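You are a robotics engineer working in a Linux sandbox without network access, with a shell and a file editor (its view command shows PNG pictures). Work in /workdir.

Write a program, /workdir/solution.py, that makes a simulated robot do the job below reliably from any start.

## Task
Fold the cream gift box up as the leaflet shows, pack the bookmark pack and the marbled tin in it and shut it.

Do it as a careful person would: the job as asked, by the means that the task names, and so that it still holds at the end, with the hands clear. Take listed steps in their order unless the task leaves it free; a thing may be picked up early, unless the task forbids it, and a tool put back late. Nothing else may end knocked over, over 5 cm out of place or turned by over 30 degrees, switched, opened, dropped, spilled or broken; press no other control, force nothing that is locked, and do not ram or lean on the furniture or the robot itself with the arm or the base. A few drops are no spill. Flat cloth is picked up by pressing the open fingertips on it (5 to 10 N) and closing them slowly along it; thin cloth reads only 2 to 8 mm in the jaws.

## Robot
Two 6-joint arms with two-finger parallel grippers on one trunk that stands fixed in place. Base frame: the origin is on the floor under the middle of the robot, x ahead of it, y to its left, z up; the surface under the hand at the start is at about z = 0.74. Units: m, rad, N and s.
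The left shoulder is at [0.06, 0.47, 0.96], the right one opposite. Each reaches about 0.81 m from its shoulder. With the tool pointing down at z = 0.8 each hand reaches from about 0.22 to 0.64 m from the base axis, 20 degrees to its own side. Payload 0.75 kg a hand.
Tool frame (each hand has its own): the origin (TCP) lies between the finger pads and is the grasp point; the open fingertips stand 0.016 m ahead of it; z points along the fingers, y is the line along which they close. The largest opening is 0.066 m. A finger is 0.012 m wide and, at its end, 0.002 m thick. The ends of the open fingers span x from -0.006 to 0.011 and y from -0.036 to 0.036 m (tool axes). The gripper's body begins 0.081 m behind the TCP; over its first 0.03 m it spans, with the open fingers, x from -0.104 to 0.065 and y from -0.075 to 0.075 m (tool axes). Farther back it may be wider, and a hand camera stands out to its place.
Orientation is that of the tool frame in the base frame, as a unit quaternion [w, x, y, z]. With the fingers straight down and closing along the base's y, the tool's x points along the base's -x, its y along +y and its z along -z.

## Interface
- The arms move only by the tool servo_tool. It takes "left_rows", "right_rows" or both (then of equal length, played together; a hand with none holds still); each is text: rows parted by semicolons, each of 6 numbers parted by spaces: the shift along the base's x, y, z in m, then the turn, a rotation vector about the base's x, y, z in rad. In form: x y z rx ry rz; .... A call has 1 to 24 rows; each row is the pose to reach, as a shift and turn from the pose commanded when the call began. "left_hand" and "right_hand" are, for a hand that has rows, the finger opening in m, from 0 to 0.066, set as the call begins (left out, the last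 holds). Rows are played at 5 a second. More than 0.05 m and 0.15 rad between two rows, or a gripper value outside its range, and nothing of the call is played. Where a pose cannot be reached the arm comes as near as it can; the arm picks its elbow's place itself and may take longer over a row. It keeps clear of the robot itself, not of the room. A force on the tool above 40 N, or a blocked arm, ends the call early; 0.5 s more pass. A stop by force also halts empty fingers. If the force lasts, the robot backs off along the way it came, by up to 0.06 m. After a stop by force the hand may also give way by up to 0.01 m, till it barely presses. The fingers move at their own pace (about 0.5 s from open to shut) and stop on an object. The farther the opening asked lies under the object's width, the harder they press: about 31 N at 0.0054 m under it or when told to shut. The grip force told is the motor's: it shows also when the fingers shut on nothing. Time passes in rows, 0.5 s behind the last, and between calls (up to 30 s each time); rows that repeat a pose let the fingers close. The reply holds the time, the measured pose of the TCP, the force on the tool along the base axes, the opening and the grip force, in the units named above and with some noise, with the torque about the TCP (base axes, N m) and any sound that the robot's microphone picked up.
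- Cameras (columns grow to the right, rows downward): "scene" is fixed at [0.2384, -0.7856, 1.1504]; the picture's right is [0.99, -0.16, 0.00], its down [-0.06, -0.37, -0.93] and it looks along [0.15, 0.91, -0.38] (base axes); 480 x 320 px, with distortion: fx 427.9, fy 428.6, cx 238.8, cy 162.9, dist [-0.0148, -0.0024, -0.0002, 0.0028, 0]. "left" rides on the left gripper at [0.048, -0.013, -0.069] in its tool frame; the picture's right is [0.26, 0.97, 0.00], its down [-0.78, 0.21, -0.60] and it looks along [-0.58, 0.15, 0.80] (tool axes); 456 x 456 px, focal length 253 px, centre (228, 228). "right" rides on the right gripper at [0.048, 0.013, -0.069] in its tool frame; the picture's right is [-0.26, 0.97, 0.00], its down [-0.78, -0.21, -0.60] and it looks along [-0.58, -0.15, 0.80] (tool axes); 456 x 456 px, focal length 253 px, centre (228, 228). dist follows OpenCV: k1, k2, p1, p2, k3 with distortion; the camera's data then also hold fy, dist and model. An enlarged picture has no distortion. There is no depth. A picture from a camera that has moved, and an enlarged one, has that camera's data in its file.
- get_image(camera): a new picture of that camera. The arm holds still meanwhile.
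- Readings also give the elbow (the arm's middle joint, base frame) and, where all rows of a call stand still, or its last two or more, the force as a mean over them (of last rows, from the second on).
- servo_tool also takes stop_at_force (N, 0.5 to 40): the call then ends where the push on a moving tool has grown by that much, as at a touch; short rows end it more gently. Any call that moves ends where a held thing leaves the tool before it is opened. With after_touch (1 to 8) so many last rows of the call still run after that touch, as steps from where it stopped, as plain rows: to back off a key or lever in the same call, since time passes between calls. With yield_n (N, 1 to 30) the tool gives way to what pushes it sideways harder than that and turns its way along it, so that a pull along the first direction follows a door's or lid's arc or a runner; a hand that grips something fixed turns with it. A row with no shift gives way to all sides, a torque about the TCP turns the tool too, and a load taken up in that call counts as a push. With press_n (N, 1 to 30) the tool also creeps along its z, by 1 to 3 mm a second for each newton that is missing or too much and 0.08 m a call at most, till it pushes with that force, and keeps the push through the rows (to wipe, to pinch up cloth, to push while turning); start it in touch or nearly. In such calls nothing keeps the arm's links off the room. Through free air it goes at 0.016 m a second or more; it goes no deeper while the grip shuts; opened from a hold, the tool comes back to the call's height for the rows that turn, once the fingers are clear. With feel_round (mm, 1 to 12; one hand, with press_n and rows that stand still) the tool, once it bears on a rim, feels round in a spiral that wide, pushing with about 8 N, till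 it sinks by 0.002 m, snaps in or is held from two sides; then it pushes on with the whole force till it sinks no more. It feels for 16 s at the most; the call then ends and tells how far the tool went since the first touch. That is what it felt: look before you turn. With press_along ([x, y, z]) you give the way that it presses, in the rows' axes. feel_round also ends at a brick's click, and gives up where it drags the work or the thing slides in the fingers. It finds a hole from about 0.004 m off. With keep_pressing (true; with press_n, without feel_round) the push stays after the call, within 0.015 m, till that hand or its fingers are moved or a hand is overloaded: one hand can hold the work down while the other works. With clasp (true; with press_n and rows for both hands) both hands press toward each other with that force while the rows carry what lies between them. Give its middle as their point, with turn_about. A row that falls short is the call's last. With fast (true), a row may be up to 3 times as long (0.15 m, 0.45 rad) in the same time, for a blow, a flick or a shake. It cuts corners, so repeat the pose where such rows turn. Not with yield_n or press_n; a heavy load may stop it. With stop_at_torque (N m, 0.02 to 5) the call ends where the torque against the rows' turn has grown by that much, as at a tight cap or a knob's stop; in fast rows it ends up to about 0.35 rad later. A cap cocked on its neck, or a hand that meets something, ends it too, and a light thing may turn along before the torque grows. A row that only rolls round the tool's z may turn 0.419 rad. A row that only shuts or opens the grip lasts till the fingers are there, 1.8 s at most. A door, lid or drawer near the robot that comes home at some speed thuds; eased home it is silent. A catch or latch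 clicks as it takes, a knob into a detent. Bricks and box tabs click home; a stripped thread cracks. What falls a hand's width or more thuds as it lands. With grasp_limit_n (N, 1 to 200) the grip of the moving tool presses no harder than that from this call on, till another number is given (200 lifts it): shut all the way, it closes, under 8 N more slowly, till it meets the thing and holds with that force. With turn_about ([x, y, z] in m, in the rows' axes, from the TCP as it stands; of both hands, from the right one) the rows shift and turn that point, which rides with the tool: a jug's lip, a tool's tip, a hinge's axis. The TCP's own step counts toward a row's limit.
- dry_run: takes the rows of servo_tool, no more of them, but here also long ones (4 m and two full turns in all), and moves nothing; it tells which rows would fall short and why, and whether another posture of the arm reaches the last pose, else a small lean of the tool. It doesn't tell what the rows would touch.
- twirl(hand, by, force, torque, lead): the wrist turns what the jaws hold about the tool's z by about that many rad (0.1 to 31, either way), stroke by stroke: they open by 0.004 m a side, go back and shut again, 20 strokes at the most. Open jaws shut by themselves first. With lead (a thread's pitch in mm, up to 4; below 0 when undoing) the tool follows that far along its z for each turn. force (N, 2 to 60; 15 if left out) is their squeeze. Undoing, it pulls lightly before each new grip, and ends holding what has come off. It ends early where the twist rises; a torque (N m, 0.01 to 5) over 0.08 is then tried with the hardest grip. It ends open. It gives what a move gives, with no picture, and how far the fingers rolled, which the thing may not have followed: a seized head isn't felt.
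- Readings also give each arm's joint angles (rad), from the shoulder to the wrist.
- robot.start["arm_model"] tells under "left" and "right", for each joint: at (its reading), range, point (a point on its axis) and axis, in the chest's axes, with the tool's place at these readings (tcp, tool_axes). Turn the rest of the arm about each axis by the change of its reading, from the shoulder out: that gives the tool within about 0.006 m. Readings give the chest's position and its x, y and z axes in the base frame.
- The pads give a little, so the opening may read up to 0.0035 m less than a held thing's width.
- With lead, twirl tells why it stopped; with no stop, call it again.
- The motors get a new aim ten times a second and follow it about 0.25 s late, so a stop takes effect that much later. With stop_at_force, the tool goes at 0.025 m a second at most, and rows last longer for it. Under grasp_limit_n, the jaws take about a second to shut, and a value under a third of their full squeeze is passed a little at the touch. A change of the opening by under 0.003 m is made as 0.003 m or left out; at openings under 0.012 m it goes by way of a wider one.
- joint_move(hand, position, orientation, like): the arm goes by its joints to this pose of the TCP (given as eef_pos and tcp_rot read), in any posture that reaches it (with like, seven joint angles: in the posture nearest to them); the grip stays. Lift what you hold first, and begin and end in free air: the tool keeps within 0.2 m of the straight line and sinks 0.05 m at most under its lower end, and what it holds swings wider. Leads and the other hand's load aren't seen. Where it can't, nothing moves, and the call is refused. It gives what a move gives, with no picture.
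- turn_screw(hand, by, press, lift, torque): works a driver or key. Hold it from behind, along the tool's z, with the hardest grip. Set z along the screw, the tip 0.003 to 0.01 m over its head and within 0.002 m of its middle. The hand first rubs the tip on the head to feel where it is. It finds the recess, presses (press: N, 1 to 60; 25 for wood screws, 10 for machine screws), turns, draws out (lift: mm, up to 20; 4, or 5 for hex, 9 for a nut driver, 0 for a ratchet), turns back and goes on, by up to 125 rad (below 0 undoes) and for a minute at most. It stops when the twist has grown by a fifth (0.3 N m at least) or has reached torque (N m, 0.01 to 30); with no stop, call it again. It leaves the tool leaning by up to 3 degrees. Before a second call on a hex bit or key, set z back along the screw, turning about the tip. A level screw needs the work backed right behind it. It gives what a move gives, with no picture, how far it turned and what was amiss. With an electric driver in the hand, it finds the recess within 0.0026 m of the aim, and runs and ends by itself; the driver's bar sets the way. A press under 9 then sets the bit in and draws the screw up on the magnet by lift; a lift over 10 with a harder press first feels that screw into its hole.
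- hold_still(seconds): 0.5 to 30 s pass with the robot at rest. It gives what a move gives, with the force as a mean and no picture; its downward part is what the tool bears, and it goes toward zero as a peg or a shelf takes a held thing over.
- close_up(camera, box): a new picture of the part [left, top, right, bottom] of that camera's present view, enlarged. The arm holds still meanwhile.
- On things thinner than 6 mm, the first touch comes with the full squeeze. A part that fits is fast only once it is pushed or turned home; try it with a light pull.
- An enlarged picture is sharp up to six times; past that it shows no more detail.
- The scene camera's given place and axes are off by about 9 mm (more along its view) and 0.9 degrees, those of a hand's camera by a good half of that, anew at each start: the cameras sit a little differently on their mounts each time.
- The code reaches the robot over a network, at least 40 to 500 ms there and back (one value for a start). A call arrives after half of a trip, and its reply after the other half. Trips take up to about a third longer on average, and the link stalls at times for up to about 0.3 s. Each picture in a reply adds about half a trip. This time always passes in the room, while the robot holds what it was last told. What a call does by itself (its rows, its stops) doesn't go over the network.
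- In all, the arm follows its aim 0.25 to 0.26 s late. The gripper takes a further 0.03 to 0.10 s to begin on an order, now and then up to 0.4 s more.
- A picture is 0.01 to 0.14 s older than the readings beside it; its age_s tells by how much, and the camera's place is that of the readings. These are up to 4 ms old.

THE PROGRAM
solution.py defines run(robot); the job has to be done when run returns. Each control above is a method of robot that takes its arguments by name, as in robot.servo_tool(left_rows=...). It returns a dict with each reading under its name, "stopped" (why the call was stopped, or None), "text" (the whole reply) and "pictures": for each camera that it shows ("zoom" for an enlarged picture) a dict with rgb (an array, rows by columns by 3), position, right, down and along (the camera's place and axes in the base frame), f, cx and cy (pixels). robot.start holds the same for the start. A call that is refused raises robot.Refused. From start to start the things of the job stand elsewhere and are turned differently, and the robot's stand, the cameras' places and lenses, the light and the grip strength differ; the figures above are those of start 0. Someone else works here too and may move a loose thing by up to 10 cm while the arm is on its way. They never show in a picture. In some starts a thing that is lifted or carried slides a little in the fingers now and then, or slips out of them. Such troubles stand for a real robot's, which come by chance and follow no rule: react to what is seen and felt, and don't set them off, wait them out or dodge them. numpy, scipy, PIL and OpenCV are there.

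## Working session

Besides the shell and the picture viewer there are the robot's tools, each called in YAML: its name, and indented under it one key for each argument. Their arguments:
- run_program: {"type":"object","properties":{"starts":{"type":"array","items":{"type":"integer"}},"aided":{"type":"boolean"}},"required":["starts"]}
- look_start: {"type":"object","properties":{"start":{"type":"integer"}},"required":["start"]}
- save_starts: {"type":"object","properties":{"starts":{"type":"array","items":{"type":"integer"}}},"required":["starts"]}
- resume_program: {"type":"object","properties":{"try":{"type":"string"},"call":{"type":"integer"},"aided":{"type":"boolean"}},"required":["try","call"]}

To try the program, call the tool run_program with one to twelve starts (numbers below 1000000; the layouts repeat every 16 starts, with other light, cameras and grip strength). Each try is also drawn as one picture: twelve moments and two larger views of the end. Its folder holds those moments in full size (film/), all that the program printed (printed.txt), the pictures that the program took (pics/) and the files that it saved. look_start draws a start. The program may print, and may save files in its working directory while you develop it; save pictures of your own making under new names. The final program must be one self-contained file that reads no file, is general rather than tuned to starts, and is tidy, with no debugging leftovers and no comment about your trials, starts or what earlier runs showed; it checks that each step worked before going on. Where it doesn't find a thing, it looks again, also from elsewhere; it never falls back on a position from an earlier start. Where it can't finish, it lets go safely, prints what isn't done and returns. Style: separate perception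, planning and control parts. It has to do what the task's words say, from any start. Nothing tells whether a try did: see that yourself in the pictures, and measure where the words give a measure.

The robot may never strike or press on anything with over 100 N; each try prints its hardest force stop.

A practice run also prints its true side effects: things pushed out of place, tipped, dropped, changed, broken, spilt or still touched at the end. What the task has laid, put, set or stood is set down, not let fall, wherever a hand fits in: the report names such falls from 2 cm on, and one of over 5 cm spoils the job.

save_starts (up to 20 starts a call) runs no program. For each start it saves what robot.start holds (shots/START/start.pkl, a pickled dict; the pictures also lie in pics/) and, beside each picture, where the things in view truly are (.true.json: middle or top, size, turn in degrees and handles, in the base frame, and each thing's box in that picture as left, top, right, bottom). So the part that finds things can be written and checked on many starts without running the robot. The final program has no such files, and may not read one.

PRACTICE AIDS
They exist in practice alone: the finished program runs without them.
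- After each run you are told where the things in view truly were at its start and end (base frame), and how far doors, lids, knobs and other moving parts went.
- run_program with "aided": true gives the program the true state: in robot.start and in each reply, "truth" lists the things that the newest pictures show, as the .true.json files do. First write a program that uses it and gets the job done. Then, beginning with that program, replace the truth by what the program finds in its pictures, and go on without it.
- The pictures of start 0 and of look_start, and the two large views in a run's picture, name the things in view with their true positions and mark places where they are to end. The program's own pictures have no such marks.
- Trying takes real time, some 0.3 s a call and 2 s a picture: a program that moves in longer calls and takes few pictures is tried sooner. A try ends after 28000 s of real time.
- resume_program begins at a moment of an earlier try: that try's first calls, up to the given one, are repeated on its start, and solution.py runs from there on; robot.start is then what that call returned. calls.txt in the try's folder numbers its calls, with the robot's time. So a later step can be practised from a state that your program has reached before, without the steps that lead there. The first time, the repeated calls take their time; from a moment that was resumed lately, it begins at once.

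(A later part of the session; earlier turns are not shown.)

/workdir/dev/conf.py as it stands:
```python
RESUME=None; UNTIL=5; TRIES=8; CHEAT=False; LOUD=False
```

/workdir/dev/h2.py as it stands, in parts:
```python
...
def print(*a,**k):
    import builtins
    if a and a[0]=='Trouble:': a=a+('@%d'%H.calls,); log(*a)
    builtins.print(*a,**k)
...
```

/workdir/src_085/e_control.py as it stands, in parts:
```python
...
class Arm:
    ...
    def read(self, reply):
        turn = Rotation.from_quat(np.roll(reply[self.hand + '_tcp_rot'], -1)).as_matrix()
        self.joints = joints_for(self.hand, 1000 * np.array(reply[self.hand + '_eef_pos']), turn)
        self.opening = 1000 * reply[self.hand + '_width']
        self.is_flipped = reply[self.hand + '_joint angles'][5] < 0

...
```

View /workdir/tmp/inside.png

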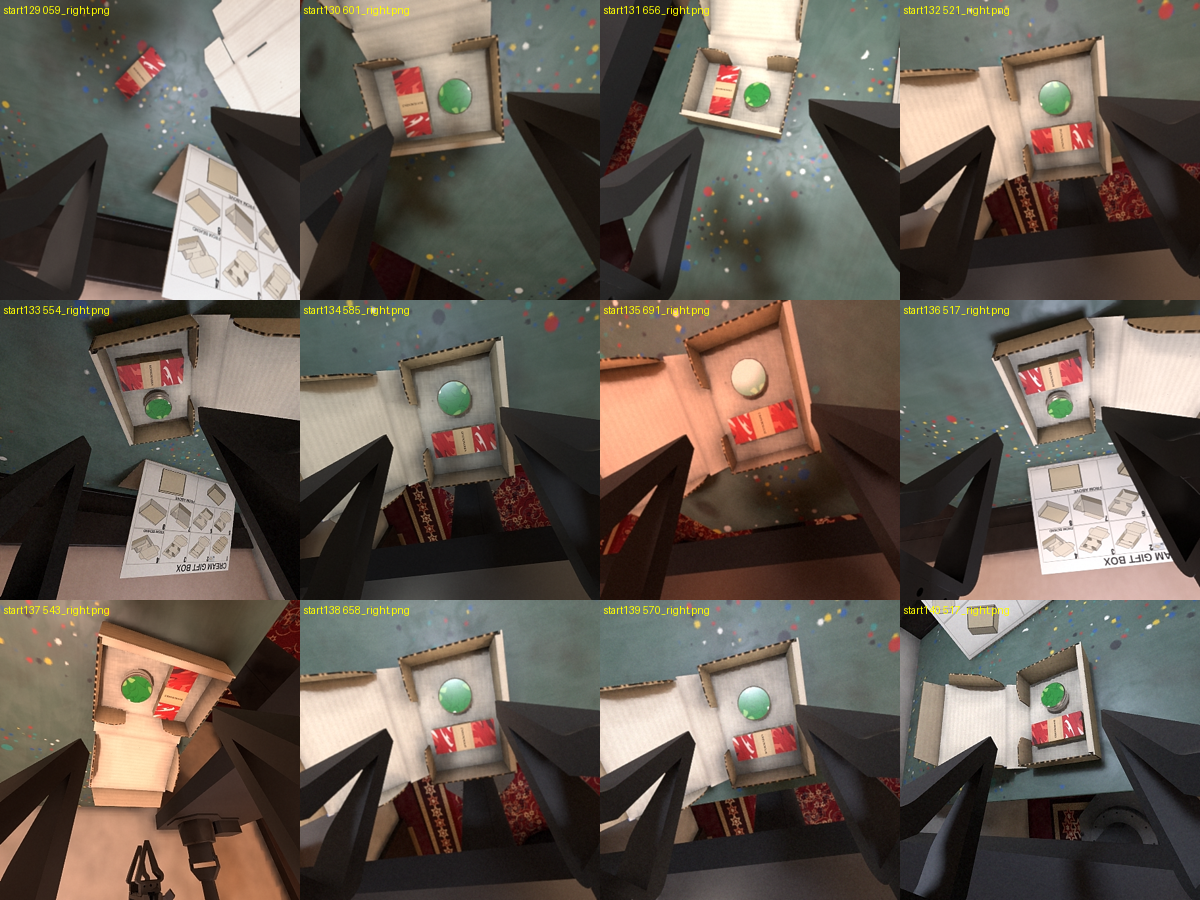

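```bash
cd /workdir && cat src_085/e_control.py
```

```text
# ======================================================================================
# Control
# ======================================================================================

STIFFNESS = np.array([70., 290., 250., 35., 130., 8.])  # of the joints, in N m / rad
DRIFT = np.diag([.003] * 3 + [.006] * 3) ** 2  # of a command that the robot has set anew
ROWS_PER_CALL = 24
FULL_SQUEEZE = 200


def jacobian(hand, joints):
    """How the TCP shifts (in m) and turns with each joint."""
    tcp, _, axes, pivots = arm_frames(hand, joints)
    return np.vstack([np.cross(axes, tcp - pivots).T / 1000, axes.T])


def gravity_torques(hand, joints):
    tcp, turn, axes, pivots = arm_frames(hand, joints)
    centres = np.array([pivots[1:3].mean(0), pivots[2:4].mean(0), tcp - turn @ [10, 0, 115]])
    weights = np.array([7.8, 6.9, 7.4]) * (np.arange(6)[:, None] <= [1, 2, 5])
    return np.einsum('jk,jkn,jn->j', weights, np.cross(centres - pivots[:, None], -UP) / 1000, axes)


def steps_between(first, second, step, turn_step):
    turn = np.linalg.norm(rotvec(second.turn @ first.turn.T)) / DEG
    return int(np.ceil(max(np.linalg.norm(second.tcp - first.tcp) / step, turn / turn_step, 1)))


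def subdivided(starts, ends, step, turn_step):
    """Equally many aims for each hand, from after its start up to its end."""
    count = max(steps_between(starts[hand], ends[hand], step, turn_step) for hand in ends)
    return [{hand: starts[hand].toward(ends[hand], k / count) for hand in ends} for k in range(1, count + 1)]


def swing(hand, start, end, pace):
    """Aims along which all joints turn evenly, by up to `pace` each time, and so stay in their
    ranges. None of them is lower than the straight line."""
    ends = [joints_for(hand, goal.tcp, goal.turn) for goal in (start, end)]
    count = 2 + int(max(np.linalg.norm(end.tip - start.tip) / 200, abs(ends[1] - ends[0]).max(),
                        1.5 * np.linalg.norm(end.turn[:, 2] - start.turn[:, 2])) / pace)
    aims = [aim_of_tool(*tool_pose(hand, joints)) for joints in np.linspace(*ends, count)]
    heights = np.linspace(start.tip[2], end.tip[2], count)
    return [goal.raised(max(0, height - goal.tip[2])) for goal, height in zip(aims, heights)][1:-1] + [end]


class Arm:
    """An arm with soft joints. They stay behind their command by an offset, by sag, by friction
    and by the load; the arm learns the first three as it moves, and commands that much ahead."""

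    def __init__(self, hand, start):
        self.hand = hand
        self.read(start)
        self.eye = HandEye(hand, *tool_pose(hand, self.joints), stated_camera(start['pictures'][hand]))
        self.lag = np.r_[np.zeros(6), 0, -1.5, -3, -10, -20, -2, 2.5, 16, 8, 6, 6, 4] / 1000
        self.covariance = np.diag(np.r_[np.zeros(6), .01, 1.5, 3, 10, 15, 3, 1, 4, 3, 3, 3, 3] / 1000) ** 2
        self.signs, self.trim = np.zeros(6), np.zeros(3)
        self.anchor()

    def read(self, reply):
        turn = Rotation.from_quat(np.roll(reply[self.hand + '_tcp_rot'], -1)).as_matrix()
        self.joints = joints_for(self.hand, 1000 * np.array(reply[self.hand + '_eef_pos']), turn)
        self.opening = 1000 * reply[self.hand + '_width']
        self.is_flipped = reply[self.hand + '_joint angles'][5] < 0

    @property
    def pose(self):
        return aim_of_tool(*self.eye.tool(self.joints)).shifted(self.eye.bias)

    def balls(self):
        """Centres and radii of balls that fill the hand and the arm."""
        tcp, turn, _, pivots = arm_frames(self.hand, self.joints + self.eye.offsets(self.joints))
        links = np.vstack([np.linspace(pivots[3], pivots[2], 8), np.linspace(pivots[2], pivots[1], 8)])
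        return np.vstack([HAND_BALLS[:, :3] @ turn.T + tcp, links]), np.r_[HAND_BALLS[:, 3], np.full(16, 40)]

    def anchor(self):
        """Follows the robot where it drops its command for the measured pose."""
        self.due, self.run, self.goal = self.joints, np.zeros(6), self.pose
        self.command = self._command(self.joints, np.zeros(6), 0)
        self.covariance[:6, :6] += DRIFT

    def fall_short(self, command):
        """Follows the robot where it has come only as near to a command as it can."""
        goal, pose = self.goal, self.pose
        self.command = aim(command.tip + pose.tip - goal.tip, pose.turn @ goal.turn.T @ command.turn)
        self.goal = goal._replace(tip=pose.tip, turn=pose.turn)
        self.covariance[:6, :6] += DRIFT
        if self.is_flipped or np.linalg.norm(pose.tip - goal.tip) > 25:
            raise Trouble('the %s hand does not reach its aim' % self.hand)

    def command_for(self, goal):
        true = joints_for(self.hand, goal.tcp + self.trim - self.eye.bias, goal.turn)
        due = true - self.eye.offsets(true)
        change, self.due = due - self.due, due
        self.run = np.where(change * self.run >= 0, self.run + change, change)
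        turned = abs(self.run) > .0015
        turned[1:3] &= goal.force[2] > -3
        self.signs = np.where(turned, np.sign(self.run), self.signs)
        load = jacobian(self.hand, due).T @ np.r_[goal.force, goal.torque] / STIFFNESS
        return self._command(due, self.signs, load)

    def learn(self, before):
        """Learns from where the joints have come to rest in free air. Those that have hardly
        moved since `before` tell less, as their friction may act either way."""
        if np.linalg.norm(self.pose.tip - self.goal.tip) > 7:
            self.covariance[:6, :6] += 4 * DRIFT
        behind = joints_for(self.hand, self.command.tcp, self.command.turn) - self.joints
        moved = (abs(self.run) > .012) & ((self.joints - before) * self.signs > .008)
        noises = np.array([1.5, 2, 3, 4, 4, 4]) / 1000 + 2 * abs(self.lag[12:]) * ~moved
        for terms, lag, noise in zip(self._lag_terms(self.joints, self.signs), behind, noises):
            gain = self.covariance @ terms / (terms @ self.covariance @ terms + noise ** 2)
            self.lag += gain * (lag - terms @ self.lag)
            self.covariance -= np.outer(gain, terms @ self.covariance)

    def _command(self, joints, signs, load):
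        tcp, turn = tool_pose(self.hand, joints + self._lag_terms(joints, signs)[:, 6:] @ self.lag[6:] + load)
        return aim_of_tool(tcp + 1000 * self.lag[:3], turn @ rotation(self.lag[3:6]))

    def _lag_terms(self, joints, signs):
        forward = jacobian(self.hand, joints)
        inverse = forward.T @ np.linalg.inv(forward @ forward.T + 1e-6 * np.eye(6))
        return np.c_[inverse[:, :3], inverse[:, 3:] @ tool_pose(self.hand, joints)[1],
                     np.diag(gravity_torques(self.hand, joints)), np.diag(signs)]


class Motion:
    """Moves the two arms."""

    def __init__(self, robot):
        self.robot, self.clicks = robot, 0
        self.arms = {hand: Arm(hand, robot.start) for hand in HANDS}

    def call(self, control, **arguments):
        try:
            reply = getattr(self.robot, control)(**arguments)
        except self.robot.Refused as refusal:
            raise Trouble('the robot refused: %s' % refusal)
        if 'left_eef_pos' in reply:
            for arm in self.arms.values():
                arm.read(reply)
        self.clicks += ''.join(re.findall('heard: (.*)', reply['text'])).count('click')
        return reply

    def move(self, paths, openings=None, step=35., turn_step=8.4, hold=0, squeeze=None, lead=None,
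             fast=False, carrying=False):
        """Takes hands through their lists of aims, and stays at the last for `hold` rows.
        With `lead`, that part of what a fingertip then misses is added to its next aims."""
        steps, last = [], {hand: self.arms[hand].goal for hand in paths}
        for k in range(max(map(len, paths.values()))):
            following = {hand: path[min(k, len(path) - 1)] for hand, path in paths.items()}
            steps += subdivided(last, following, step, turn_step)
            last = following
        settings = {hand + '_hand': float(np.clip(opening, 0, WIDE)) / 1000
                    for hand, opening in (openings or {}).items() if opening is not None}
        settings.update({'grasp_limit_n': squeeze} if squeeze else {}, **{'fast': True} if fast else {})
        for hand in paths:
            self.arms[hand].trim *= lead is not None
        steps += [last] * hold
        while steps:
            steps = self._play(steps, settings, carrying)
        for hand in paths:
            arm = self.arms[hand]
            arm.trim = np.clip(arm.trim + (lead or 0) * (last[hand].tip - arm.pose.tip), -12, 12)

    def _play(self, steps, settings, carrying):
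        """Plays steps till they end or the robot cuts a call short, and returns those left over."""
        arms = [self.arms[hand] for hand in steps[0]]
        limits = (148, 25.2) if settings.get('fast') else (49, 8.5)
        rows, owners, states, commands = [], [], [], [{arm.hand: arm.command for arm in arms}]
        for k, goals in enumerate(steps):
            commands.append({arm.hand: arm.command_for(goals[arm.hand]) for arm in arms})
            rows += subdivided(*commands[-2:], *limits)
            owners += [k] * (len(rows) - len(owners))
            states.append({arm.hand: (goals[arm.hand], arm.due, arm.run, arm.signs) for arm in arms})
        for first in range(0, len(rows), ROWS_PER_CALL):
            chunk = rows[first:first + ROWS_PER_CALL]
            texts = {arm.hand + '_rows': ';'.join(self._row(arm.command, row[arm.hand]) for row in chunk)
                     for arm in arms}
            reply = self.call('servo_tool', **texts, **settings)
            cut = reply['stopped'] or ' '.join(re.findall(r'\w+ hand out of reach.*', reply['text']))
            row = first + min(int(re.search(r'row (\d+)|$', cut).group(1) or len(chunk)), len(chunk)) - 1
            for arm in arms:
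                arm.command = rows[row][arm.hand]
                arm.goal, arm.due, arm.run, arm.signs = states[owners[row]][arm.hand]
            if reply['stopped']:
                return self._resume(steps[owners[row]:], reply['stopped'], carrying)
            if cut:
                for arm in arms:
                    if arm.hand + ' hand out of reach' in cut:
                        arm.fall_short(commands[owners[row] + 1][arm.hand])
                return steps[owners[row] + 1:]
        return []

    def _resume(self, steps, stop, carrying):
        """The steps to go on with after a stop, at which the robot drops both arms' commands."""
        pressing_hands = {hand: arm.goal for hand, arm in self.arms.items() if arm.goal.force.any()}
        for arm in self.arms.values():
            arm.anchor()
        if carrying or 'left the tool' not in stop:
            raise Trouble(stop)
        return [{**pressing_hands, **goals} for goals in steps]

    @staticmethod
    def _row(origin, command):
        numbers = np.r_[(command.tcp - origin.tcp) / 1000, rotvec(command.turn @ origin.turn.T)]
        return ' '.join('%.5f' % number for number in numbers)

    def travel(self, hand, goal, floor, opening, signs=None):
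        """Brings a free hand to its aim, keeping above `floor` on the way. It arrives slowly:
        from above, or with the joints turning as `signs` says."""
        arm, end = self.arms[hand], goal.raised(22)
        if signs is not None:
            end = aim_of_tool(*tool_pose(hand, joints_for(hand, goal.tcp, goal.turn) - .035 * signs))
        start, over = (pose.raised(max(0, floor - pose.tip[2])) for pose in (arm.goal, end))
        path = [start] + swing(hand, start, over, .3)
        if end.tip[2] < floor:
            path += [over, end]
        self.move({hand: path}, {hand: opening}, step=75, turn_step=25, squeeze=FULL_SQUEEZE, fast=True)
        before = arm.joints
        self.move({hand: [goal]}, step=8, turn_step=1.5)
        if np.allclose(arm.goal.tip, goal.tip):
            arm.learn(before)

    def rise(self, hand, height):
        """Takes the load off a hand and lifts it straight up, to `height` above the table."""
        goal = self.arms[hand].goal
        self.move({hand: [goal.raised(6), goal.raised(max(12, TABLE + height - goal.tip[2]))]})

    def back_out(self, hand, floor):
        """Loosens a hand's grip, wherever it is, and draws it back along its fingers."""
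        arm = self.arms[hand]
        goal = arm.goal.raised(4 + 7 * abs(arm.goal.turn[2, 1]))
        if goal.tip[2] < floor:
            self.move({hand: [goal]})
            self.move({hand: [goal, goal, goal.shifted(-45 * goal.turn[:, 2])]}, {hand: arm.opening + 14}, step=15,
                      squeeze=FULL_SQUEEZE)
            self.rise(hand, floor - TABLE)

    def unflip(self, hand):
        """Brings a raised arm whose wrist has turned over back to its posture at the start."""
        arm, start = self.arms[hand], self.robot.start
        if arm.is_flipped:
            self.call('joint_move', hand=hand, position=start[hand + '_eef_pos'], orientation=start[hand + '_tcp_rot'],
                      like=start[hand + '_joint angles'])
            arm.anchor()
```

```bash
cd /workdir && ls runs | tail -8; ls runs/085* | head -20; cat tools/lg.sh; cat dev/h1.py
```

```text
085_start138
085_start139
085_start140
087_start129
088_start129
089_start129
089_start134
089_start135
runs/085_start129:
calls.txt
film
film.png
pics
printed.txt
solution.py

runs/085_start130:
calls.txt
film
film.png
pics
printed.txt
solution.py

runs/085_start131:
calls.txt
film
film.png
#!/bin/bash
# lg.sh run from to [width]
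awk -v a=$2 -v b=$3 '{n=($1=="LOOK"||$1=="STOP"||$1=="REACH"||$1=="SIGHT")?$2:$1; if(n+0>=a&&n+0<=b&&$1!="REACH")print}' /workdir/runs/$1/log.txt | sed 's/  */ /g; s/\[ /[/g; s/ \]/]/g; s/^ //; s/ at / /g; s/ miss / m/g; s/hand out of reach, approached as far as the arm can/OOR/' | cut -c1-${4:-150}


# ---------------- dev harness
import pickle,os,time,traceback,json
exec(open('/workdir/dev/conf.py').read())
NAMES={'front':'front wall','rim':'wall top','inner':'inner wall','back':'back wall','lid':'lid','flap':'lid flap'}
for _a,_b in (('near','left'),('far','right')):
    NAMES.update({_a+' side':_b+' side',_a+' front ear':_b+' front ear',_a+' back ear':_b+' back ear',_a+' wing':_b+' lid wing'})
SHORT={k:''.join(w[0] for w in k.split()) if ' ' in k else k[:2] for k in NAMES}
class H: pass
H.truth={}; H.nr=0; H.calls=0; H.time=0; H.looks=0; H.fresh=set()
def log(*a):
    with open('log.txt','a') as f: f.write(' '.join(map(str,a))+'\n')
def say(*a): print(*a); log(*a)
def note(r):
    if r.get('truth'): H.fresh=set()
    for t in r.get('truth',[]):
        n=t['name'].replace('cream gift box','').strip() or 'box'; H.truth[n]=t; H.fresh.add(n)
    H.time=r.get('time',H.time)
def true_angles(): return {k:H.truth[n]['now'] for k,n in NAMES.items() if n in H.truth}
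def true_spot():
    T=H.truth; loc={'left side':(-91.5,0),'right side':(91.5,0),'front wall':(0,-66.6),'back wall':(0,66.6)}
    ns=[n for n in loc if n in H.fresh]
    if len(ns)<2: return np.full(3,np.nan)
    A=np.array([loc[n] for n in ns]); B=1000*np.array([T[n]['pivot'][:2] for n in ns]); a=A-A.mean(0);bb=B-B.mean(0)
    y=np.arctan2((a[:,0]*bb[:,1]-a[:,1]*bb[:,0]).sum(),(a*bb).sum()); return np.r_[B.mean(0)-about(2,y)[:2,:2]@A.mean(0),y/DEG]
def angles_text(): return ' '.join('%s=%.0f'%(SHORT[k],v) for k,v in true_angles().items() if abs(v)>1.5 and NAMES[k] in H.fresh)
class Pk(pickle.Pickler):
    def persistent_id(s,o):
        if o is H.robot: return 'robot'
        if isinstance(o,type) and globals().get(o.__name__) is o: return o.__name__
class Un(pickle.Unpickler):
    def persistent_load(s,n): return H.robot if n=='robot' else globals()[n]
def dump(o,p):
    with open(p,'wb') as f: Pk(f).dump(o)
_call=Motion.call
def call(self,c,**k):
    H.calls+=1; r=_call(self,c,**k); note(r)
    if c=='servo_tool':
        hs=[h for h in HANDS if h+'_rows' in k]; sp=H.job.box.spot; A=frame_of(sp)[0]
        extra=[l for l in r['text'].split('\n') if 'heard' in l or 'out of reach' in l]
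        log('  %d t%.0f'%(H.calls,H.time),*['%s n%d at %s miss %s w%.1f F%s g%.0f'%(h[0].upper(),k[h+'_rows'].count(';')+1,to_local(sp,self.arms[h].pose.tip),(self.arms[h].pose.tip-H.goals[h].tip)@A,self.arms[h].opening,np.round(np.array(r[h+'_ft_force'])@A),r[h+'_finger_force']) for h in hs],'|',angles_text(),*extra)
        if r['stopped']: (log if 'left the tool' in r['stopped'] else say)('STOP',H.calls,r['stopped'][11:200].replace('the commanded pose is now the measured one','').replace('the force on the tool passed its limit at',''))
        elif any('reach' in l for l in extra): H.nr+=1; (say if H.nr<3 else log)('REACH',H.calls,extra[-1][:5],extra[-1][62:130])
    return r
Motion.call=call
_play=Motion._play
def play(self,steps,*a): H.goals=steps[-1]; return _play(self,steps,*a)
Motion._play=play
_shoot=Watch.shoot
def shoot(self,hand): H.shot=_shoot(self,hand); return H.shot
Watch.shoot=shoot
_adopt=Watch._adopt
def adopt(self,thing,fit): H.fits.append(fit); return _adopt(self,thing,fit)
Watch._adopt=adopt; H.fits=[]
_look=Watch.look
def look(self,hand,thing,searches=(NEAR,),load=None,guesses=({},)):
    prior=(thing.values.copy(),thing.doubts.copy()); H.fits=[]; eye=pickle.loads(pickle.dumps((self.arms[hand].eye.errors,self.arms[hand].eye.bias)))
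    t0=time.process_time(); ok=_look(self,hand,thing,searches,load,guesses); H.looks+=1; f=H.fits[-1]; v=self.view(H.shot)
    dump(dict(rgb=H.shot.picture['rgb'],camera=v.camera,hidden=v.hidden,name=thing.name,prior=prior,fit=f,ok=ok,searches=searches,guesses=guesses,level=thing.level,others=[(o.name,o.values.copy(),o.level) for o in self.others(thing)],truth=true_angles(),fresh=[k for k in NAMES if NAMES[k] in H.fresh],spot=true_spot()),'look%03d.pkl'%H.calls)
    s='LOOK %d %s %s ok=%d q=%.2f n=%d tries=%d cpu%.1f spot %s d%s bias %s'%(H.calls,hand[0],thing.name,ok,quality(f),len(f.seen),len(H.fits),time.process_time()-t0,f.values[:3],f.values[:3]-prior[0][:3],self.arms[hand].eye.bias)
    bad=not ok
    if thing.creases:
        e=f.values[:3]-true_spot(); e[2]=wrapped(e[2]); s+=' err %s'%e
        for k,a in true_angles().items():
            i=thing.index[k]
            if NAMES[k] in H.fresh and (abs(a)>1.5 or abs(f.values[i])>1.5):
                s+=' %s=%.0f/%.0f~%.0f'%(SHORT[k],f.values[i],a,f.doubts[i]); bad|=abs(f.values[i]-a)>max(7,3*f.doubts[i]) and k not in('rim','inner')
            if CHEAT and NAMES[k] in H.fresh: thing.expect(k,a,2 if a>3 else .5)
    else:
        t=H.truth.get(thing.name) or H.truth.get('marbled tin'); s+=' true %s %.0f'%(1000*np.array(t['centre']),t['yaw']) if t else ''
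    (say if bad and LOUD else log)(s); return ok
Watch.look=look
_sight=Watch.sight_blank
def sight(self,shot):
    ok=_sight(self,shot); log('SIGHT',H.calls,shot.hand[0],ok,self.box.spot,true_spot()); return ok
Watch.sight_blank=sight
_take=Job.take
def print(*a,**k):
    import builtins
    if a and a[0]=='Trouble:': a=a+('@%d'%H.calls,); log(*a)
    builtins.print(*a,**k)
def run(robot):
    np.set_printoptions(precision=1,suppress=True,linewidth=250); H.robot=robot; first=0
    if RESUME:
        first=int(str(RESUME[1]).strip('f'))
        with open('/workdir/runs/%s/ck%02d%s.pkl'%(RESUME[0],first,'f'*('f' in str(RESUME[1]))),'rb') as f: job,H.calls,H.truth=Un(f).load()
        for t,n in zip([job.box]+job.watch.items,(make_box(),make_pack(),make_tin())): t.slabs=n.slabs; t.is_red=n.is_red
        exec(globals().get('PATCH',''))
    else: note(robot.start); job=Job(robot)
    H.job=job; steps=job.steps()
    if globals().get('EXP'):
        try: exec(open('/workdir/dev/'+EXP).read(),globals())
        except Exception: say(traceback.format_exc()[-700:])
        return
    try:
        for k,(name,step) in enumerate(steps):
            if k<first or k>=UNTIL: continue
            dump((job,H.calls,H.truth),'ck%02d.pkl'%k); log('== STEP',k,name,'call',H.calls); c0=H.calls
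            ok=job.take(step,TRIES)
            if not ok: job.take(job.recover); dump((job,H.calls,H.truth),'ck%02df.pkl'%k); log('== STEP',str(k)+'f','failed call',H.calls); raise Trouble('')
            say('%d %s @%d-%d t%.0f'%(k,name.split()[-1],c0,H.calls,H.time),job.box.spot,angles_text())
        dump((job,H.calls,H.truth),'ck%02d.pkl'%min(UNTIL,len(steps)))
        if UNTIL>=len(steps): job.recover()
    except Trouble as e: say('FAILED',k,name,'@',H.calls,e,angles_text())
    except Exception: say(traceback.format_exc()[-900:])
```

```bash
cd /workdir && cat runs/085_start129/printed.txt | head -20; python3 - <<'E'
import re
L=open('/workdir/runs/085_start129/calls.txt').read().split('\n')
print(len(L))
for l in L[:3]: print(l[:200])
for i,l in enumerate(L):
    if 'stop' in l.lower() or 'force' in l.lower(): print(i,l[:200])
E
tools/lg.sh 089_start129 30 75 170
```

```text
Trouble: stopped in row 1 (left hand): the force on the tool passed its limit at 40 N (the readings are from after the stop); the commanded pose is now the measured one
Trouble: stopped in row 7 (left hand): the arm was blocked (forearm on something outside); the commanded pose is now the measured one
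Trouble: the box cannot be made out
Trouble: the box cannot be made out
Trouble: the box cannot be made out
Trouble: the box cannot be made out
Trouble: the box cannot be made out
Trouble: the box cannot be made out
Not done: fold the sides up, crease the inner wall, turn the back ears in, turn the front ears in, lock the front wall, fold the wings and the flap up, raise the back wall, pack the bookmark pack, pack the tin, shut the box
254
1 0.1 s get_image
2 5.2 s servo_tool
3 6.5 s servo_tool
30 t52 R n13 [-95.6 -175.9 271.] m[0.1 0.7 -0.2] w66.0 F[-3. 8. -0.] g0 | 
31 t54 R n5 [-92.6 -160.3 305.6] m[-1.9 1.9 1.4] w66.0 F[-1. 1. -5.] g0 | 
SIGHT 32 r True [374.7 6. -35.7] [377.3 7.5 -35.1]
33 t56 R n6 [-191.9 -69.1 288.9] m[-2.7 -1.4 0.5] w66.0 F[8. -10. -2.] g0 | 
34 t58 R n3 [-193.9 -82.1 303.1] m[0.2 1.1 -0.] w66.0 F[-13. 14. 2.] g0 | 
SIGHT 35 r True [375.3 6.1 -35.6] [377.3 7.5 -35.1]
36 t62 R n15 [3.4 -138.8 166.] m[-1.1 1.7 -0.2] w66.0 F[2. 8. -4.] g0 | 
37 t64 R n5 [28.9 -125.4 162.] m[-0.7 -0.4 -1.7] w66.0 F[-3. -8. 2.] g0 | 
SIGHT 38 r True [375.6 4.8 -35.5] [377.2 7.2 -35.2]
39 t67 R n9 [-68.1 -142.2 349.3] m[-0. 1.2 1.7] w66.0 F[-2. 8. 3.] g0 | 
40 t69 R n6 [-85.5 -155.6 309.1] m[-1.7 0.3 -2.1] w66.0 F[-0. -1. 3.] g0 | 
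SIGHT 41 r True [374.5 4.1 -35.6] [377.3 7.5 -35.1]
42 t72 R n10 [69.5 -211. 307.2] m[0.9 0.9 0.6] w66.0 F[-1. -11. -4.] g0 | 
43 t74 R n3 [69.4 -212.2 281.3] m[0.8 -0.3 -3.2] w66.0 F[1. 5. 4.] g0 | 
45 t75 R n4 [234.6 -140.8 305.1] m[4.8 -1.7 1.9] w66.0 F[-7. -13. -7.] g0 | 
46 t76 R n3 [231.3 -138.8 281.3] m[1.4 0.3 0.1] w66.0 F[8. 18. 6.] g0 | 
48 t85 R n5 [123.9 -245.1 221.7] m[0.5 3.6 -0.3] w66.0 F[4. 7. -0.] g0 | 
49 t87 R n3 [122.1 -246.7 199.8] m[-1.3 2. -0.2] w66.0 F[-1. 1. 4.] g0 | 
50 t88 L n4 [-61. 208.3 95.2] m[-1. -1.7 0.2] w66.0 F[-8. -1. 1.] g0 | 
51 t89 L n3 [-60.5 208.8 72.3] m[-0.5 -1.2 -0.7] w66.0 F[2. -1. 4.] g0 | 
LOOK 52 l box ok=1 q=0.80 n=78 tries=1 cpu0.3 spot [373.6 3.2 -35.7] d[-0.9 -0.9 -0.1] bias [0.5 0.4 1.] err [-3.5 -4. -0.4]
53 t91 R n4 [58.8 -141.4 95.6] m[-1.2 -1.4 -0.3] w66.0 F[-0. 0. 4.] g0 | 
54 t93 R n3 [58.6 -138.2 74.] m[-1.4 1.8 0.] w66.0 F[-1. 0. 4.] g0 | 
55 t94 L n5 [-62.1 209.5 2.3] m[-2.1 -0.5 -0.7] w15.6 F[-1. 0. 12.] g0 R n5 [59.9 -139.9 4.4] m[-0.1 0.1 0.5] w16.1 F[-1. -2. 10.] g0 | 
56 t97 L n11 [-233.1 253.9 2.3] m[4.7 -2.3 -0.7] w15.1 F[11. 0. 12.] g0 R n11 [67.7 38.7 4.8] m[3.8 -3.2 0.9] w16.1 F[-1. -15. 10.] g0 | 
57 t98 L n2 [-238.1 254.6 2.3] m[-0.3 -1.6 -0.7] w14.9 F[11. -1. 9.] g0 R n2 [65.4 42.7 4.7] m[1.5 0.8 0.8] w16.1 F[-2. -15. 9.] g0 | 
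58 t100 L n2 [-58.1 208.8 15.9] m[1.9 -1.2 0.9] w15.6 F[-1. 0. -8.] g0 R n2 [58.9 -143.4 14.2] m[-1.1 -3.4 -1.7] w16.1 F[5. 5. -6.] g0 | 
59 t102 L n3 [-58.6 208.8 103.8] m[1.4 -1.2 0.8] w66.0 F[1. -0. -6.] g0 R n3 [61.8 -140. 107.7] m[1.8 0. 3.7] w66.0 F[2. 2. -6.] g0 | 
LOOK 60 l box ok=1 q=0.86 n=97 tries=1 cpu0.3 spot [388.4 132.3 -2.9] d[-1.6 -7.7 -2.9] bias [0. 0.5 0.9] err [-3.1 -3.8 -0.8]
61 t104 R n7 [-37.7 -404.6 229.7] m[0.6 0.1 7.7] w66.0 F[6. 5. -0.] g0 | 
62 t106 R n3 [-38.2 -405.2 201.7] m[0.1 -0.5 1.7] w66.0 F[1. 0. 3.] g0 | 
63 t107 L n4 [-63.7 133.2 221.1] m[1.5 -1.4 -0.9] w66.0 F[2. -1. -4.] g0 | 
64 t108 L n3 [-64.9 133.5 198.1] m[0.3 -1.2 -1.9] w66.0 F[0. -1. 4.] g0 | 
65 t110 R n7 [-35.3 -60.2 250.7] m[-6.2 2.5 7.9] w66.0 F[-8. -15. -6.] g0 | 
66 t112 R n6 [-61.4 -63.3 208.5] m[-0.8 -0.3 2.6] w66.0 F[1. 1. 3.] g0 | 
SIGHT 67 r True [391.3 132. -2.4] [391.5 135.9 -2.]
68 t115 R n8 [-159.2 -210.5 224.5] m[-1.8 -2.4 1.8] w66.0 F[1. 9. -2.] g0 | 
69 t117 R n5 [-146.4 -195.8 253.7] m[1. 0.9 1.5] w66.0 F[-1. 2. -5.] g0 | 
SIGHT 70 r True [391.6 131.7 -2.4] [391.5 136. -2.]
71 t123 R n21 [26.3 -242. 251.3] m[-0.5 -0. 0.2] w66.0 F[1. -0. 4.] g0 | 
72 t124 R n5 [-3.9 -234.8 253.1] m[-1.4 0.3 0.9] w66.0 F[7. 6. -3.] g0 | 
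SIGHT 73 r True [391.9 131.3 -2.4] [391.5 136. -2.]
74 t128 R n12 [-45.7 -401.4 222.9] m[-0.3 2.1 0.9] w66.0 F[-4. -2. -2.] g0 | 
75 t129 R n3 [-45.6 -403.7 199.8] m[-0.2 -0.2 -0.2] w66.0 F[0. 0. 3.] g0 | 
```

```bash
cd /workdir && tools/lg.sh 089_start129 76 175 150 | grep -v SIGHT; grep -n "" runs/085_start129/calls.txt | sed -n 125,175p | awk '{printf "%s %s | ", $1,$2} END{print ""}'
```

```text
76 t131 L n5 [7.1 21. 267.4] m[-0.1 -2.2 0.4] w66.0 F[-11. 8. -5.] g0 | 
77 t133 L n5 [12.1 49.2 244.] m[-0.1 0.6 -0.5] w66.0 F[-1. 2. 1.] g0 | 
79 t136 L n7 [-90.7 193.9 176.7] m[1.4 1.9 2.7] w66.0 F[6. 2. -1.] g0 | 
80 t137 L n4 [-74. 187.6 192.7] m[-0. -0. 1.8] w66.0 F[-0. 2. -5.] g0 | 
82 t142 L n19 [-156.1 33.6 195.2] m[0.2 -0.1 -1.2] w66.0 F[-1. -1. 4.] g0 | 
83 t144 L n5 [-146.7 61.8 192.9] m[-0.1 2.2 -0.9] w66.0 F[1. -6. -2.] g0 | 
85 t148 L n11 [-110. 0.3 94.8] m[0.5 0.3 0.3] w66.0 F[-4. 6. -0.] g0 | 
86 t149 L n3 [-110. -0.7 71.6] m[0.5 -0.7 -0.9] w66.0 F[1. -2. 4.] g0 | 
LOOK 87 l box ok=1 q=0.90 n=91 tries=1 cpu0.3 spot [388.8 132.1 -2.6] d[-0.1 -1.2 -0.4] bias [0.1 0.6 0.8] err [-2.7 -3.9 -0.7]
88 t151 L n2 [-111.3 0. 19.5] m[0.3 0. -1.6] w66.0 F[2. -2. 3.] g0 | 
89 t152 L n5 [-111.5 0.7 1.6] m[0.2 0.7 0.6] w65.8 F[3. -1. 23.] g0 | 
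90 t154 L n4 [-108.8 1. 1.5] m[-0.2 1. 0.4] w58.9 F[-6. 1. 20.] g10 | 
91 t156 L n5 [-105.1 1.7 17.8] m[-2.4 1.7 -0.7] w52.5 F[-4. 2. 19.] g4 | ns=42
92 t157 L n2 [-108.6 0.2 26.] m[-2.1 0.2 1.1] w35.4 F[6. -6. -5.] g0 | ns=16
93 t160 L n7 [-109.5 -0.5 60.] m[2. -0.5 -0.3] w65.4 F[7. -9. -4.] g0 | ns=16
94 t161 L n2 [-108.9 1.5 95.5] m[1.6 1.5 1.] w65.4 F[1. -0. -5.] g0 | ns=16
95 t162 L n3 [-109.6 2.5 71.7] m[0.9 2.5 -0.8] w65.4 F[1. -1. 3.] g0 | ns=16
LOOK 96 l box ok=1 q=0.82 n=113 tries=1 cpu0.6 spot [388.5 132.2 -2.8] d[-0.3 0.2 -0.1] bias [0.1 -0. 0.4] err [-3. -3.3 -0.6] ns=19/16~2
97 t164 L n2 [-109.2 1.3 35.4] m[-0. 1.3 -0.9] w65.4 F[2. -2. 3.] g0 | ns=16
98 t166 L n6 [-108.9 0.1 1.3] m[0.2 0.1 0.3] w65.3 F[3. -3. 28.] g0 | ns=16
99 t167 L n4 [-106.6 0.7 1.1] m[-0.4 0.7 -0.1] w58.0 F[1. -1. 21.] g9 | ns=16
100 t169 L n6 [-98.3 1.4 19.4] m[-3.4 1.4 -1.3] w45.9 F[-6. 2. 20.] g6 | ns=73
101 t171 L n2 [-100. 0.9 27.6] m[-1.9 0.9 0.1] w38.4 F[10. -8. -6.] g1 | ns=59
102 t173 L n8 [-105.7 0.1 58.6] m[-0.1 0.1 -1.7] w58.3 F[6. -7. -4.] g0 | ns=34
103 t174 L n2 [-109. 1.7 93.] m[1.5 1.7 -1.5] w66.0 F[0. -1. -6.] g0 | ns=34
104 t176 L n3 [-110.6 -0. 70.7] m[-0.1 -0. -1.8] w66.0 F[1. -2. 4.] g0 | ns=34
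LOOK 105 l box ok=1 q=0.88 n=88 tries=1 cpu0.6 spot [395.1 132.1 -2.6] d[6.6 -0.2 0.1] bias [-0.4 0. 0.] err [-3.9 -3.4 -0.3] ns=36/34~1
106 t177 L n1 [-103.2 -2.2 47.6] m[-0.4 -2.2 -2.5] w66.0 F[-4. 6. 2.] g0 | ns=34
107 t179 L n6 [-104. -0.6 2.2] m[-1.3 -0.6 -0.3] w66.0 F[-0. -1. 20.] g0 | ns=34
108 t181 L n4 [-99. 0.4 2.] m[0.8 0.4 -0.5] w52.0 F[2. -2. 17.] g5 | ns=43
109 t183 L n6 [-86.1 2.7 12.4] m[-3.1 2.7 -5.3] w23.6 F[-1. -1. 13.] g0 | ns=115
110 t184 L n2 [-85.1 0.6 18.6] m[-2.2 0.6 -3.] w8.5 F[12. -8. -5.] g2 | ns=120
111 t186 L n6 [-89.1 -1.2 13.5] m[-0.6 -1.2 -0.7] w37.5 F[7. -8. -6.] g0 | ns=62
112 t187 L n3 [-96.1 -0.7 62.2] m[-1.3 -0.7 -2.5] w49.5 F[7. -8. -3.] g0 | ns=62
113 t188 L n2 [-112. -3.2 92.6] m[-1.5 -3.2 -1.9] w65.5 F[5. -8. -4.] g0 | ns=62
114 t190 L n3 [-111.4 -1.8 72.] m[-0.9 -1.8 -0.5] w65.5 F[0. -0. 4.] g0 | ns=62
LOOK 115 l box ok=0 q=0.29 n=88 tries=1 cpu0.6 spot [401.7 132.4 -3.8] d[6.6 0.4 -1.1] bias [-0.4 0. 0.] err [-16.8 -3.3 -3.2] ns=75/62~3
116 t192 L n4 [-89.2 -8.5 206.1] m[-0.4 -1.1 -0.5] w65.5 F[1. -1. -5.] g0 | ns=62
117 t193 L n3 [-89.2 -7.2 185.4] m[-0.3 0.2 0.8] w65.5 F[1. -0. 4.] g0 | ns=62
LOOK 118 l box ok=1 q=0.93 n=183 tries=1 cpu0.6 spot [413.2 133.5 -0.8] d[18.1 1.4 1.8] bias [-1.3 -0. 0.2] err [-5.3 -2.3 -0.2] ns=61/62~1
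119 t196 L n4 [-108.3 2.9 95.9] m[2.2 2.9 1.4] w65.5 F[1. -1. 3.] g0 | ns=62
120 t197 L n3 [-108.8 2.4 73.9] m[1.7 2.4 1.4] w65.5 F[1. -2. 4.] g0 | ns=62
121 t198 L n1 [-85.7 0.9 65.] m[2.8 0.9 1.] w65.5 F[-6. 7. 2.] g0 | ns=62
122 t200 L n7 [-87.7 1.7 2.5] m[0.8 1.7 -0.] w65.5 F[-1. 2. 21.] g0 | ns=62
123 t202 L n4 [-82.8 2.4 2.6] m[2. 2.4 0.1] w52.2 F[1. 1. 18.] g3 | ns=65
124 t204 L n6 [-66. 3. 11.1] m[-3.3 3. -0.2] w22.1 F[-10. 7. 22.] g6 | ns=140 nfe=-8 nbe=-8
125 t209 L n24 [-65. 2.8 10.3] m[-3.1 2.8 -0.2] w19.3 F[-3. 2. 16.] g8 | ns=146 nfe=-26 nbe=-26
126 t210 L n1 [-64.9 2.8 10.3] m[-3. 2.8 -0.2] w19.3 F[-3. 2. 16.] g6 | ns=146 nfe=-26 nbe=-26
127 t211 L n2 [-69.6 -0.4 19.1] m[-0.9 -0.4 -2.5] w21.5 F[10. -6. -6.] g5 | ns=142 nfe=-19 nbe=-19
128 t213 L n6 [-73.4 -0.3 13.1] m[0.8 -0.3 -1.] w37.6 F[7. -8. -5.] g1 | ns=91 nfe=-10 nbe=-10
129 t215 L n3 [-79.4 -0.6 63.] m[1.1 -0.6 -1.7] w49.6 F[6. -8. -3.] g0 | ns=85 nfe=-10 nbe=-10
130 t216 L n2 [-108.1 -3.2 91.9] m[2.4 -3.2 -2.6] w65.5 F[6. -8. -3.] g0 | ns=85 nfe=-10 nbe=-10
131 t217 L n3 [-110.2 -0.4 72.5] m[0.3 -0.4 0.] w65.5 F[1. -1. 3.] g0 | ns=85 nfe=-10 nbe=-10
LOOK 132 l box ok=1 q=0.84 n=114 tries=1 cpu1.0 spot [416.9 131. -0.1] d[3.7 -2.5 0.7] bias [-0.2 0.1 0.2] err [-3.6 -3.5 -0.4] ns=85/85~0 nfe=-9/-10~
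133 t220 L n5 [114.4 19.9 96.7] m[3.9 4.9 2.2] w65.5 F[-15. 10. -0.] g0 | ns=85 nbe=-10
134 t221 L n3 [113.1 17.5 73.9] m[2.6 2.5 1.4] w65.5 F[0. -1. 3.] g0 | ns=85 nbe=-10
LOOK 135 l box ok=1 q=0.88 n=92 tries=1 cpu0.5 spot [417.4 130.1 0.2] d[0.6 -0.8 0.3] bias [-0.3 0.4 1.3] err [-3.1 -4.4 -0.1] ns=85/85~2 nbe=-7/-10~5
136 t223 L n2 [112.7 16.1 22.8] m[1. 1.1 1.8] w65.5 F[-12. 8. 3.] g0 | ns=85 nbe=-10
137 t225 L n5 [112.2 16.7 2.1] m[0.5 1.7 1.1] w65.1 F[-13. 9. 20.] g0 | ns=85 nbe=-10
138 t226 L n4 [109.3 16.3 2.1] m[0.7 1.3 0.9] w58.5 F[12. -5. 23.] g9 | ns=85 nbe=-10
139 t228 L n5 [104.9 15.7 18.7] m[2.3 0.7 0.2] w52.0 F[8. -5. 14.] g6 | ns=85 nfe=-10 nbe=-10 fs=43
140 t230 L n2 [105.4 16.3 22.9] m[-0.9 1.3 -1.9] w36.3 F[-0. 1. -5.] g0 | ns=85 nfe=-10 nbe=-10 fs=17
141 t232 L n7 [112.8 15.1 62.1] m[1.6 0.1 1.8] w65.3 F[-12. 9. 1.] g0 | ns=85 nbe=-10 fs=17
142 t233 L n2 [111.1 15.5 94.] m[0.6 0.5 -0.5] w65.3 F[1. -1. -6.] g0 | ns=85 nbe=-10 fs=17
143 t235 L n3 [111.5 15. 75.5] m[1. 0. 3.] w65.3 F[1. -1. 3.] g0 | ns=85 nbe=-10 fs=17
LOOK 144 l box ok=1 q=0.76 n=111 tries=1 cpu0.7 spot [414.3 129.9 0.5] d[-3.1 -0.2 0.2] bias [0.2 -0. 1.4] err [-2.9 -5.3 -0.2] ns=85/85~2 nbe=-7/-10~
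145 t237 L n2 [110. 11.8 38.7] m[0.6 -3.2 3.1] w65.3 F[-13. 9. 3.] g0 | ns=85 nbe=-10 fs=17
146 t239 L n6 [108.5 14.2 2.2] m[-0.9 -0.8 1.2] w64.2 F[-2. 0. 19.] g0 | ns=85 nfe=-10 nbe=-10 fs=17
147 t240 L n4 [106.4 14.1 2.] m[0. -0.9 0.8] w58.2 F[8. -6. 20.] g10 | ns=85 nfe=-10 nbe=-10 fs=17
148 t243 L n6 [96.5 15. 19.5] m[1.2 -0. -1.3] w43.0 F[6. -2. 16.] g6 | ns=84 nfe=-10 nbe=-10 fs=68
149 t244 L n2 [96.6 14.8 22.7] m[-0.6 -0.2 -3.9] w37.4 F[1. 0. -6.] g2 | ns=84 nfe=-10 nbe=-10 fs=61
150 t247 L n8 [105.9 14.4 61.7] m[1.5 -0.6 1.4] w56.3 F[-12. 10. 1.] g0 | ns=84 nbe=-10 fs=35
151 t248 L n2 [111.4 14.9 93.3] m[0.9 -0.1 -1.2] w66.0 F[2. -1. -4.] g0 | ns=84 nbe=-10 fs=35
152 t249 L n3 [112. 16. 75.1] m[1.5 1. 2.6] w66.0 F[1. -2. 3.] g0 | ns=84 nbe=-10 fs=35
LOOK 153 l box ok=1 q=0.87 n=82 tries=1 cpu0.8 spot [404.2 131.5 0.3] d[-10.1 1.5 -0.2] bias [0.7 -0.2 0.7] err [-1.3 -4.3 -0.3] ns=85/84~2 nbe=-7/-10
154 t251 L n1 [102.8 15.3 50.8] m[1.3 0.3 -0.9] w66.0 F[14. -10. -3.] g0 | ns=84 nfe=-10 nbe=-10 fs=35
155 t253 L n6 [100.6 15.1 2.7] m[-1. 0.1 0.2] w66.0 F[-1. 2. 20.] g0 | ns=84 nfe=-10 nbe=-10 fs=35
156 t255 L n4 [95. 14.8 2.2] m[-3.6 -0.2 -0.3] w53.7 F[-1. 1. 24.] g6 | ns=84 nfe=-10 nbe=-10 fs=45
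157 t257 L n6 [74.9 14.3 10.3] m[-5.7 -0.7 -6.1] w16.8 F[2. -5. 13.] g0 | ns=84 nfe=-10 nbe=-10 fs=131
158 t259 L n2 [81.9 17. 20.] m[0.1 2. -1.6] w10.3 F[0. -0. -4.] g2 | ns=84 nfe=-10 nbe=-10 fs=116
159 t261 L n6 [88.1 15.5 15.3] m[0.8 0.5 1.2] w38.2 F[-9. 8. 2.] g0 | ns=84 nfe=-10 nbe=-10 fs=68
160 t262 L n3 [95.6 15.5 65.3] m[2. 0.5 0.6] w50.3 F[-10. 8. 2.] g0 | ns=84 nfe=-10 nbe=-10 fs=68
161 t263 L n2 [112.7 15.3 95.6] m[2.2 0.3 1.1] w66.0 F[-12. 9. 0.] g0 | ns=84 nbe=-10 fs=68
162 t264 L n3 [112.8 15. 73.1] m[2.3 0. 0.6] w66.0 F[2. -1. 3.] g0 | ns=84 nbe=-10 fs=68
LOOK 163 l box ok=1 q=0.88 n=74 tries=1 cpu0.8 spot [391.8 134.1 -0.3] d[-12.4 2.6 -0.6] bias [0.8 -0.2 0.4] err [-1. -3.9 -0.3] ns=85/84~2 nbe=-7/-10
164 t266 L n1 [87.5 13.7 64.] m[-1. -1.3 -2.5] w66.0 F[13. -11. -4.] g0 | ns=84 nfe=-10 nbe=-10 fs=68
165 t269 L n7 [86.9 15.4 2.] m[-1.6 0.4 -0.5] w66.0 F[-2. 2. 23.] g0 | ns=84 nfe=-10 nbe=-10 fs=68
166 t270 L n4 [79.6 15. 1.7] m[-2.4 0. -0.8] w51.2 F[-1. 1. 22.] g2 | ns=84 nfe=-10 nbe=-10 fs=68
167 t272 L n6 [63.1 14.5 12.2] m[-0.6 -0.5 -0.3] w22.3 F[4. -3. 16.] g5 | ns=84 nfe=-10 nbe=-10 fs=138 ffe=-6 fbe=-6
168 t274 L n24 [64.8 15.1 13.5] m[2.9 0.1 3.] w16.8 F[1. 0. 2.] g2 | ns=84 nfe=-10 nbe=-10 fs=140 ffe=-11 fbe=-12
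STOP 168 row 2 (left hand): the held thing left the tool; 
169 t279 L n24 [63. 14.9 10.9] m[1.2 -0.1 0.3] w18.0 F[4. -3. 15.] g7 | ns=84 nfe=-10 nbe=-10 fs=145 ffe=-19 fbe=-19
170 t281 L n2 [68.5 14.7 20.4] m[-0.2 -0.3 -1.2] w16.6 F[1. 2. -3.] g1 | ns=84 nfe=-10 nbe=-10 fs=121 ffe=-5 fbe=-6
171 t283 L n6 [75.2 16.4 12.8] m[1. 1.4 -1.4] w37.6 F[-8. 8. 2.] g0 | ns=84 nfe=-10 nbe=-10 fs=85 ffe=-5 fbe=-6
172 t284 L n3 [79.8 16.4 60.5] m[-0.7 1.4 -4.2] w49.6 F[1. -1. -6.] g0 | ns=84 nfe=-10 nbe=-10 fs=85 ffe=-5 fbe=-6
173 t285 R n2 [-59.1 -402.9 224.6] m[0.2 1.5 2.6] w66.0 F[1. 1. -4.] g0 | ns=84 nfe=-10 nbe=-10 fs=85 ffe=-5 fbe=-6
174 t286 R n3 [-59.4 -404.6 197.] m[-0.1 -0.1 -3.] w66.0 F[0. 1. 3.] g0 | ns=84 nfe=-10 nbe=-10 fs=85 ffe=-5 fbe=-6
175 t287 L n2 [108.3 14.5 93.5] m[-2.2 -0.5 -1.] w65.5 F[-10. 8. 0.] g0 | ns=84 nbe=-10 fs=85 ffe=-5 fbe=-6
125:125 206.7 | 126:126 208.0 | 127:127 208.2 | 128:128 209.8 | 129:129 211.9 | 130:130 213.4 | 131:131 215.3 | 132:132 220.8 | 133:133 221.7 | 134:134 222.6 | 135:135 223.5 | 136:136 225.4 | 137:137 226.9 | 138:138 229.0 | 139:139 230.3 | 140:140 232.3 | 141:141 233.6 | 142:142 233.8 | 143:143 236.4 | 144:144 237.7 | 145:145 237.9 | 146:146 245.7 | 147:147 247.0 | 148:148 247.2 | 149:149 253.8 | 150:150 255.7 | 151:151 257.0 | 152:152 258.9 | 153:153 260.2 | 154:154 260.4 | 155:155 262.9 | 156:156 264.2 | 157:157 264.4 | 158:158 272.1 | 159:159 273.4 | 160:160 273.6 | 161:161 280.0 | 162:162 281.3 | 163:163 281.5 | 164:164 289.7 | 165:165 291.1 | 166:166 291.2 | 167:167 298.4 | 168:168 299.6 | 169:169 301.5 | 170:170 302.8 | 171:171 303.0 | 172:172 305.6 | 173:173 306.9 | 174:174 307.1 | 175:175 314.8 | 
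```

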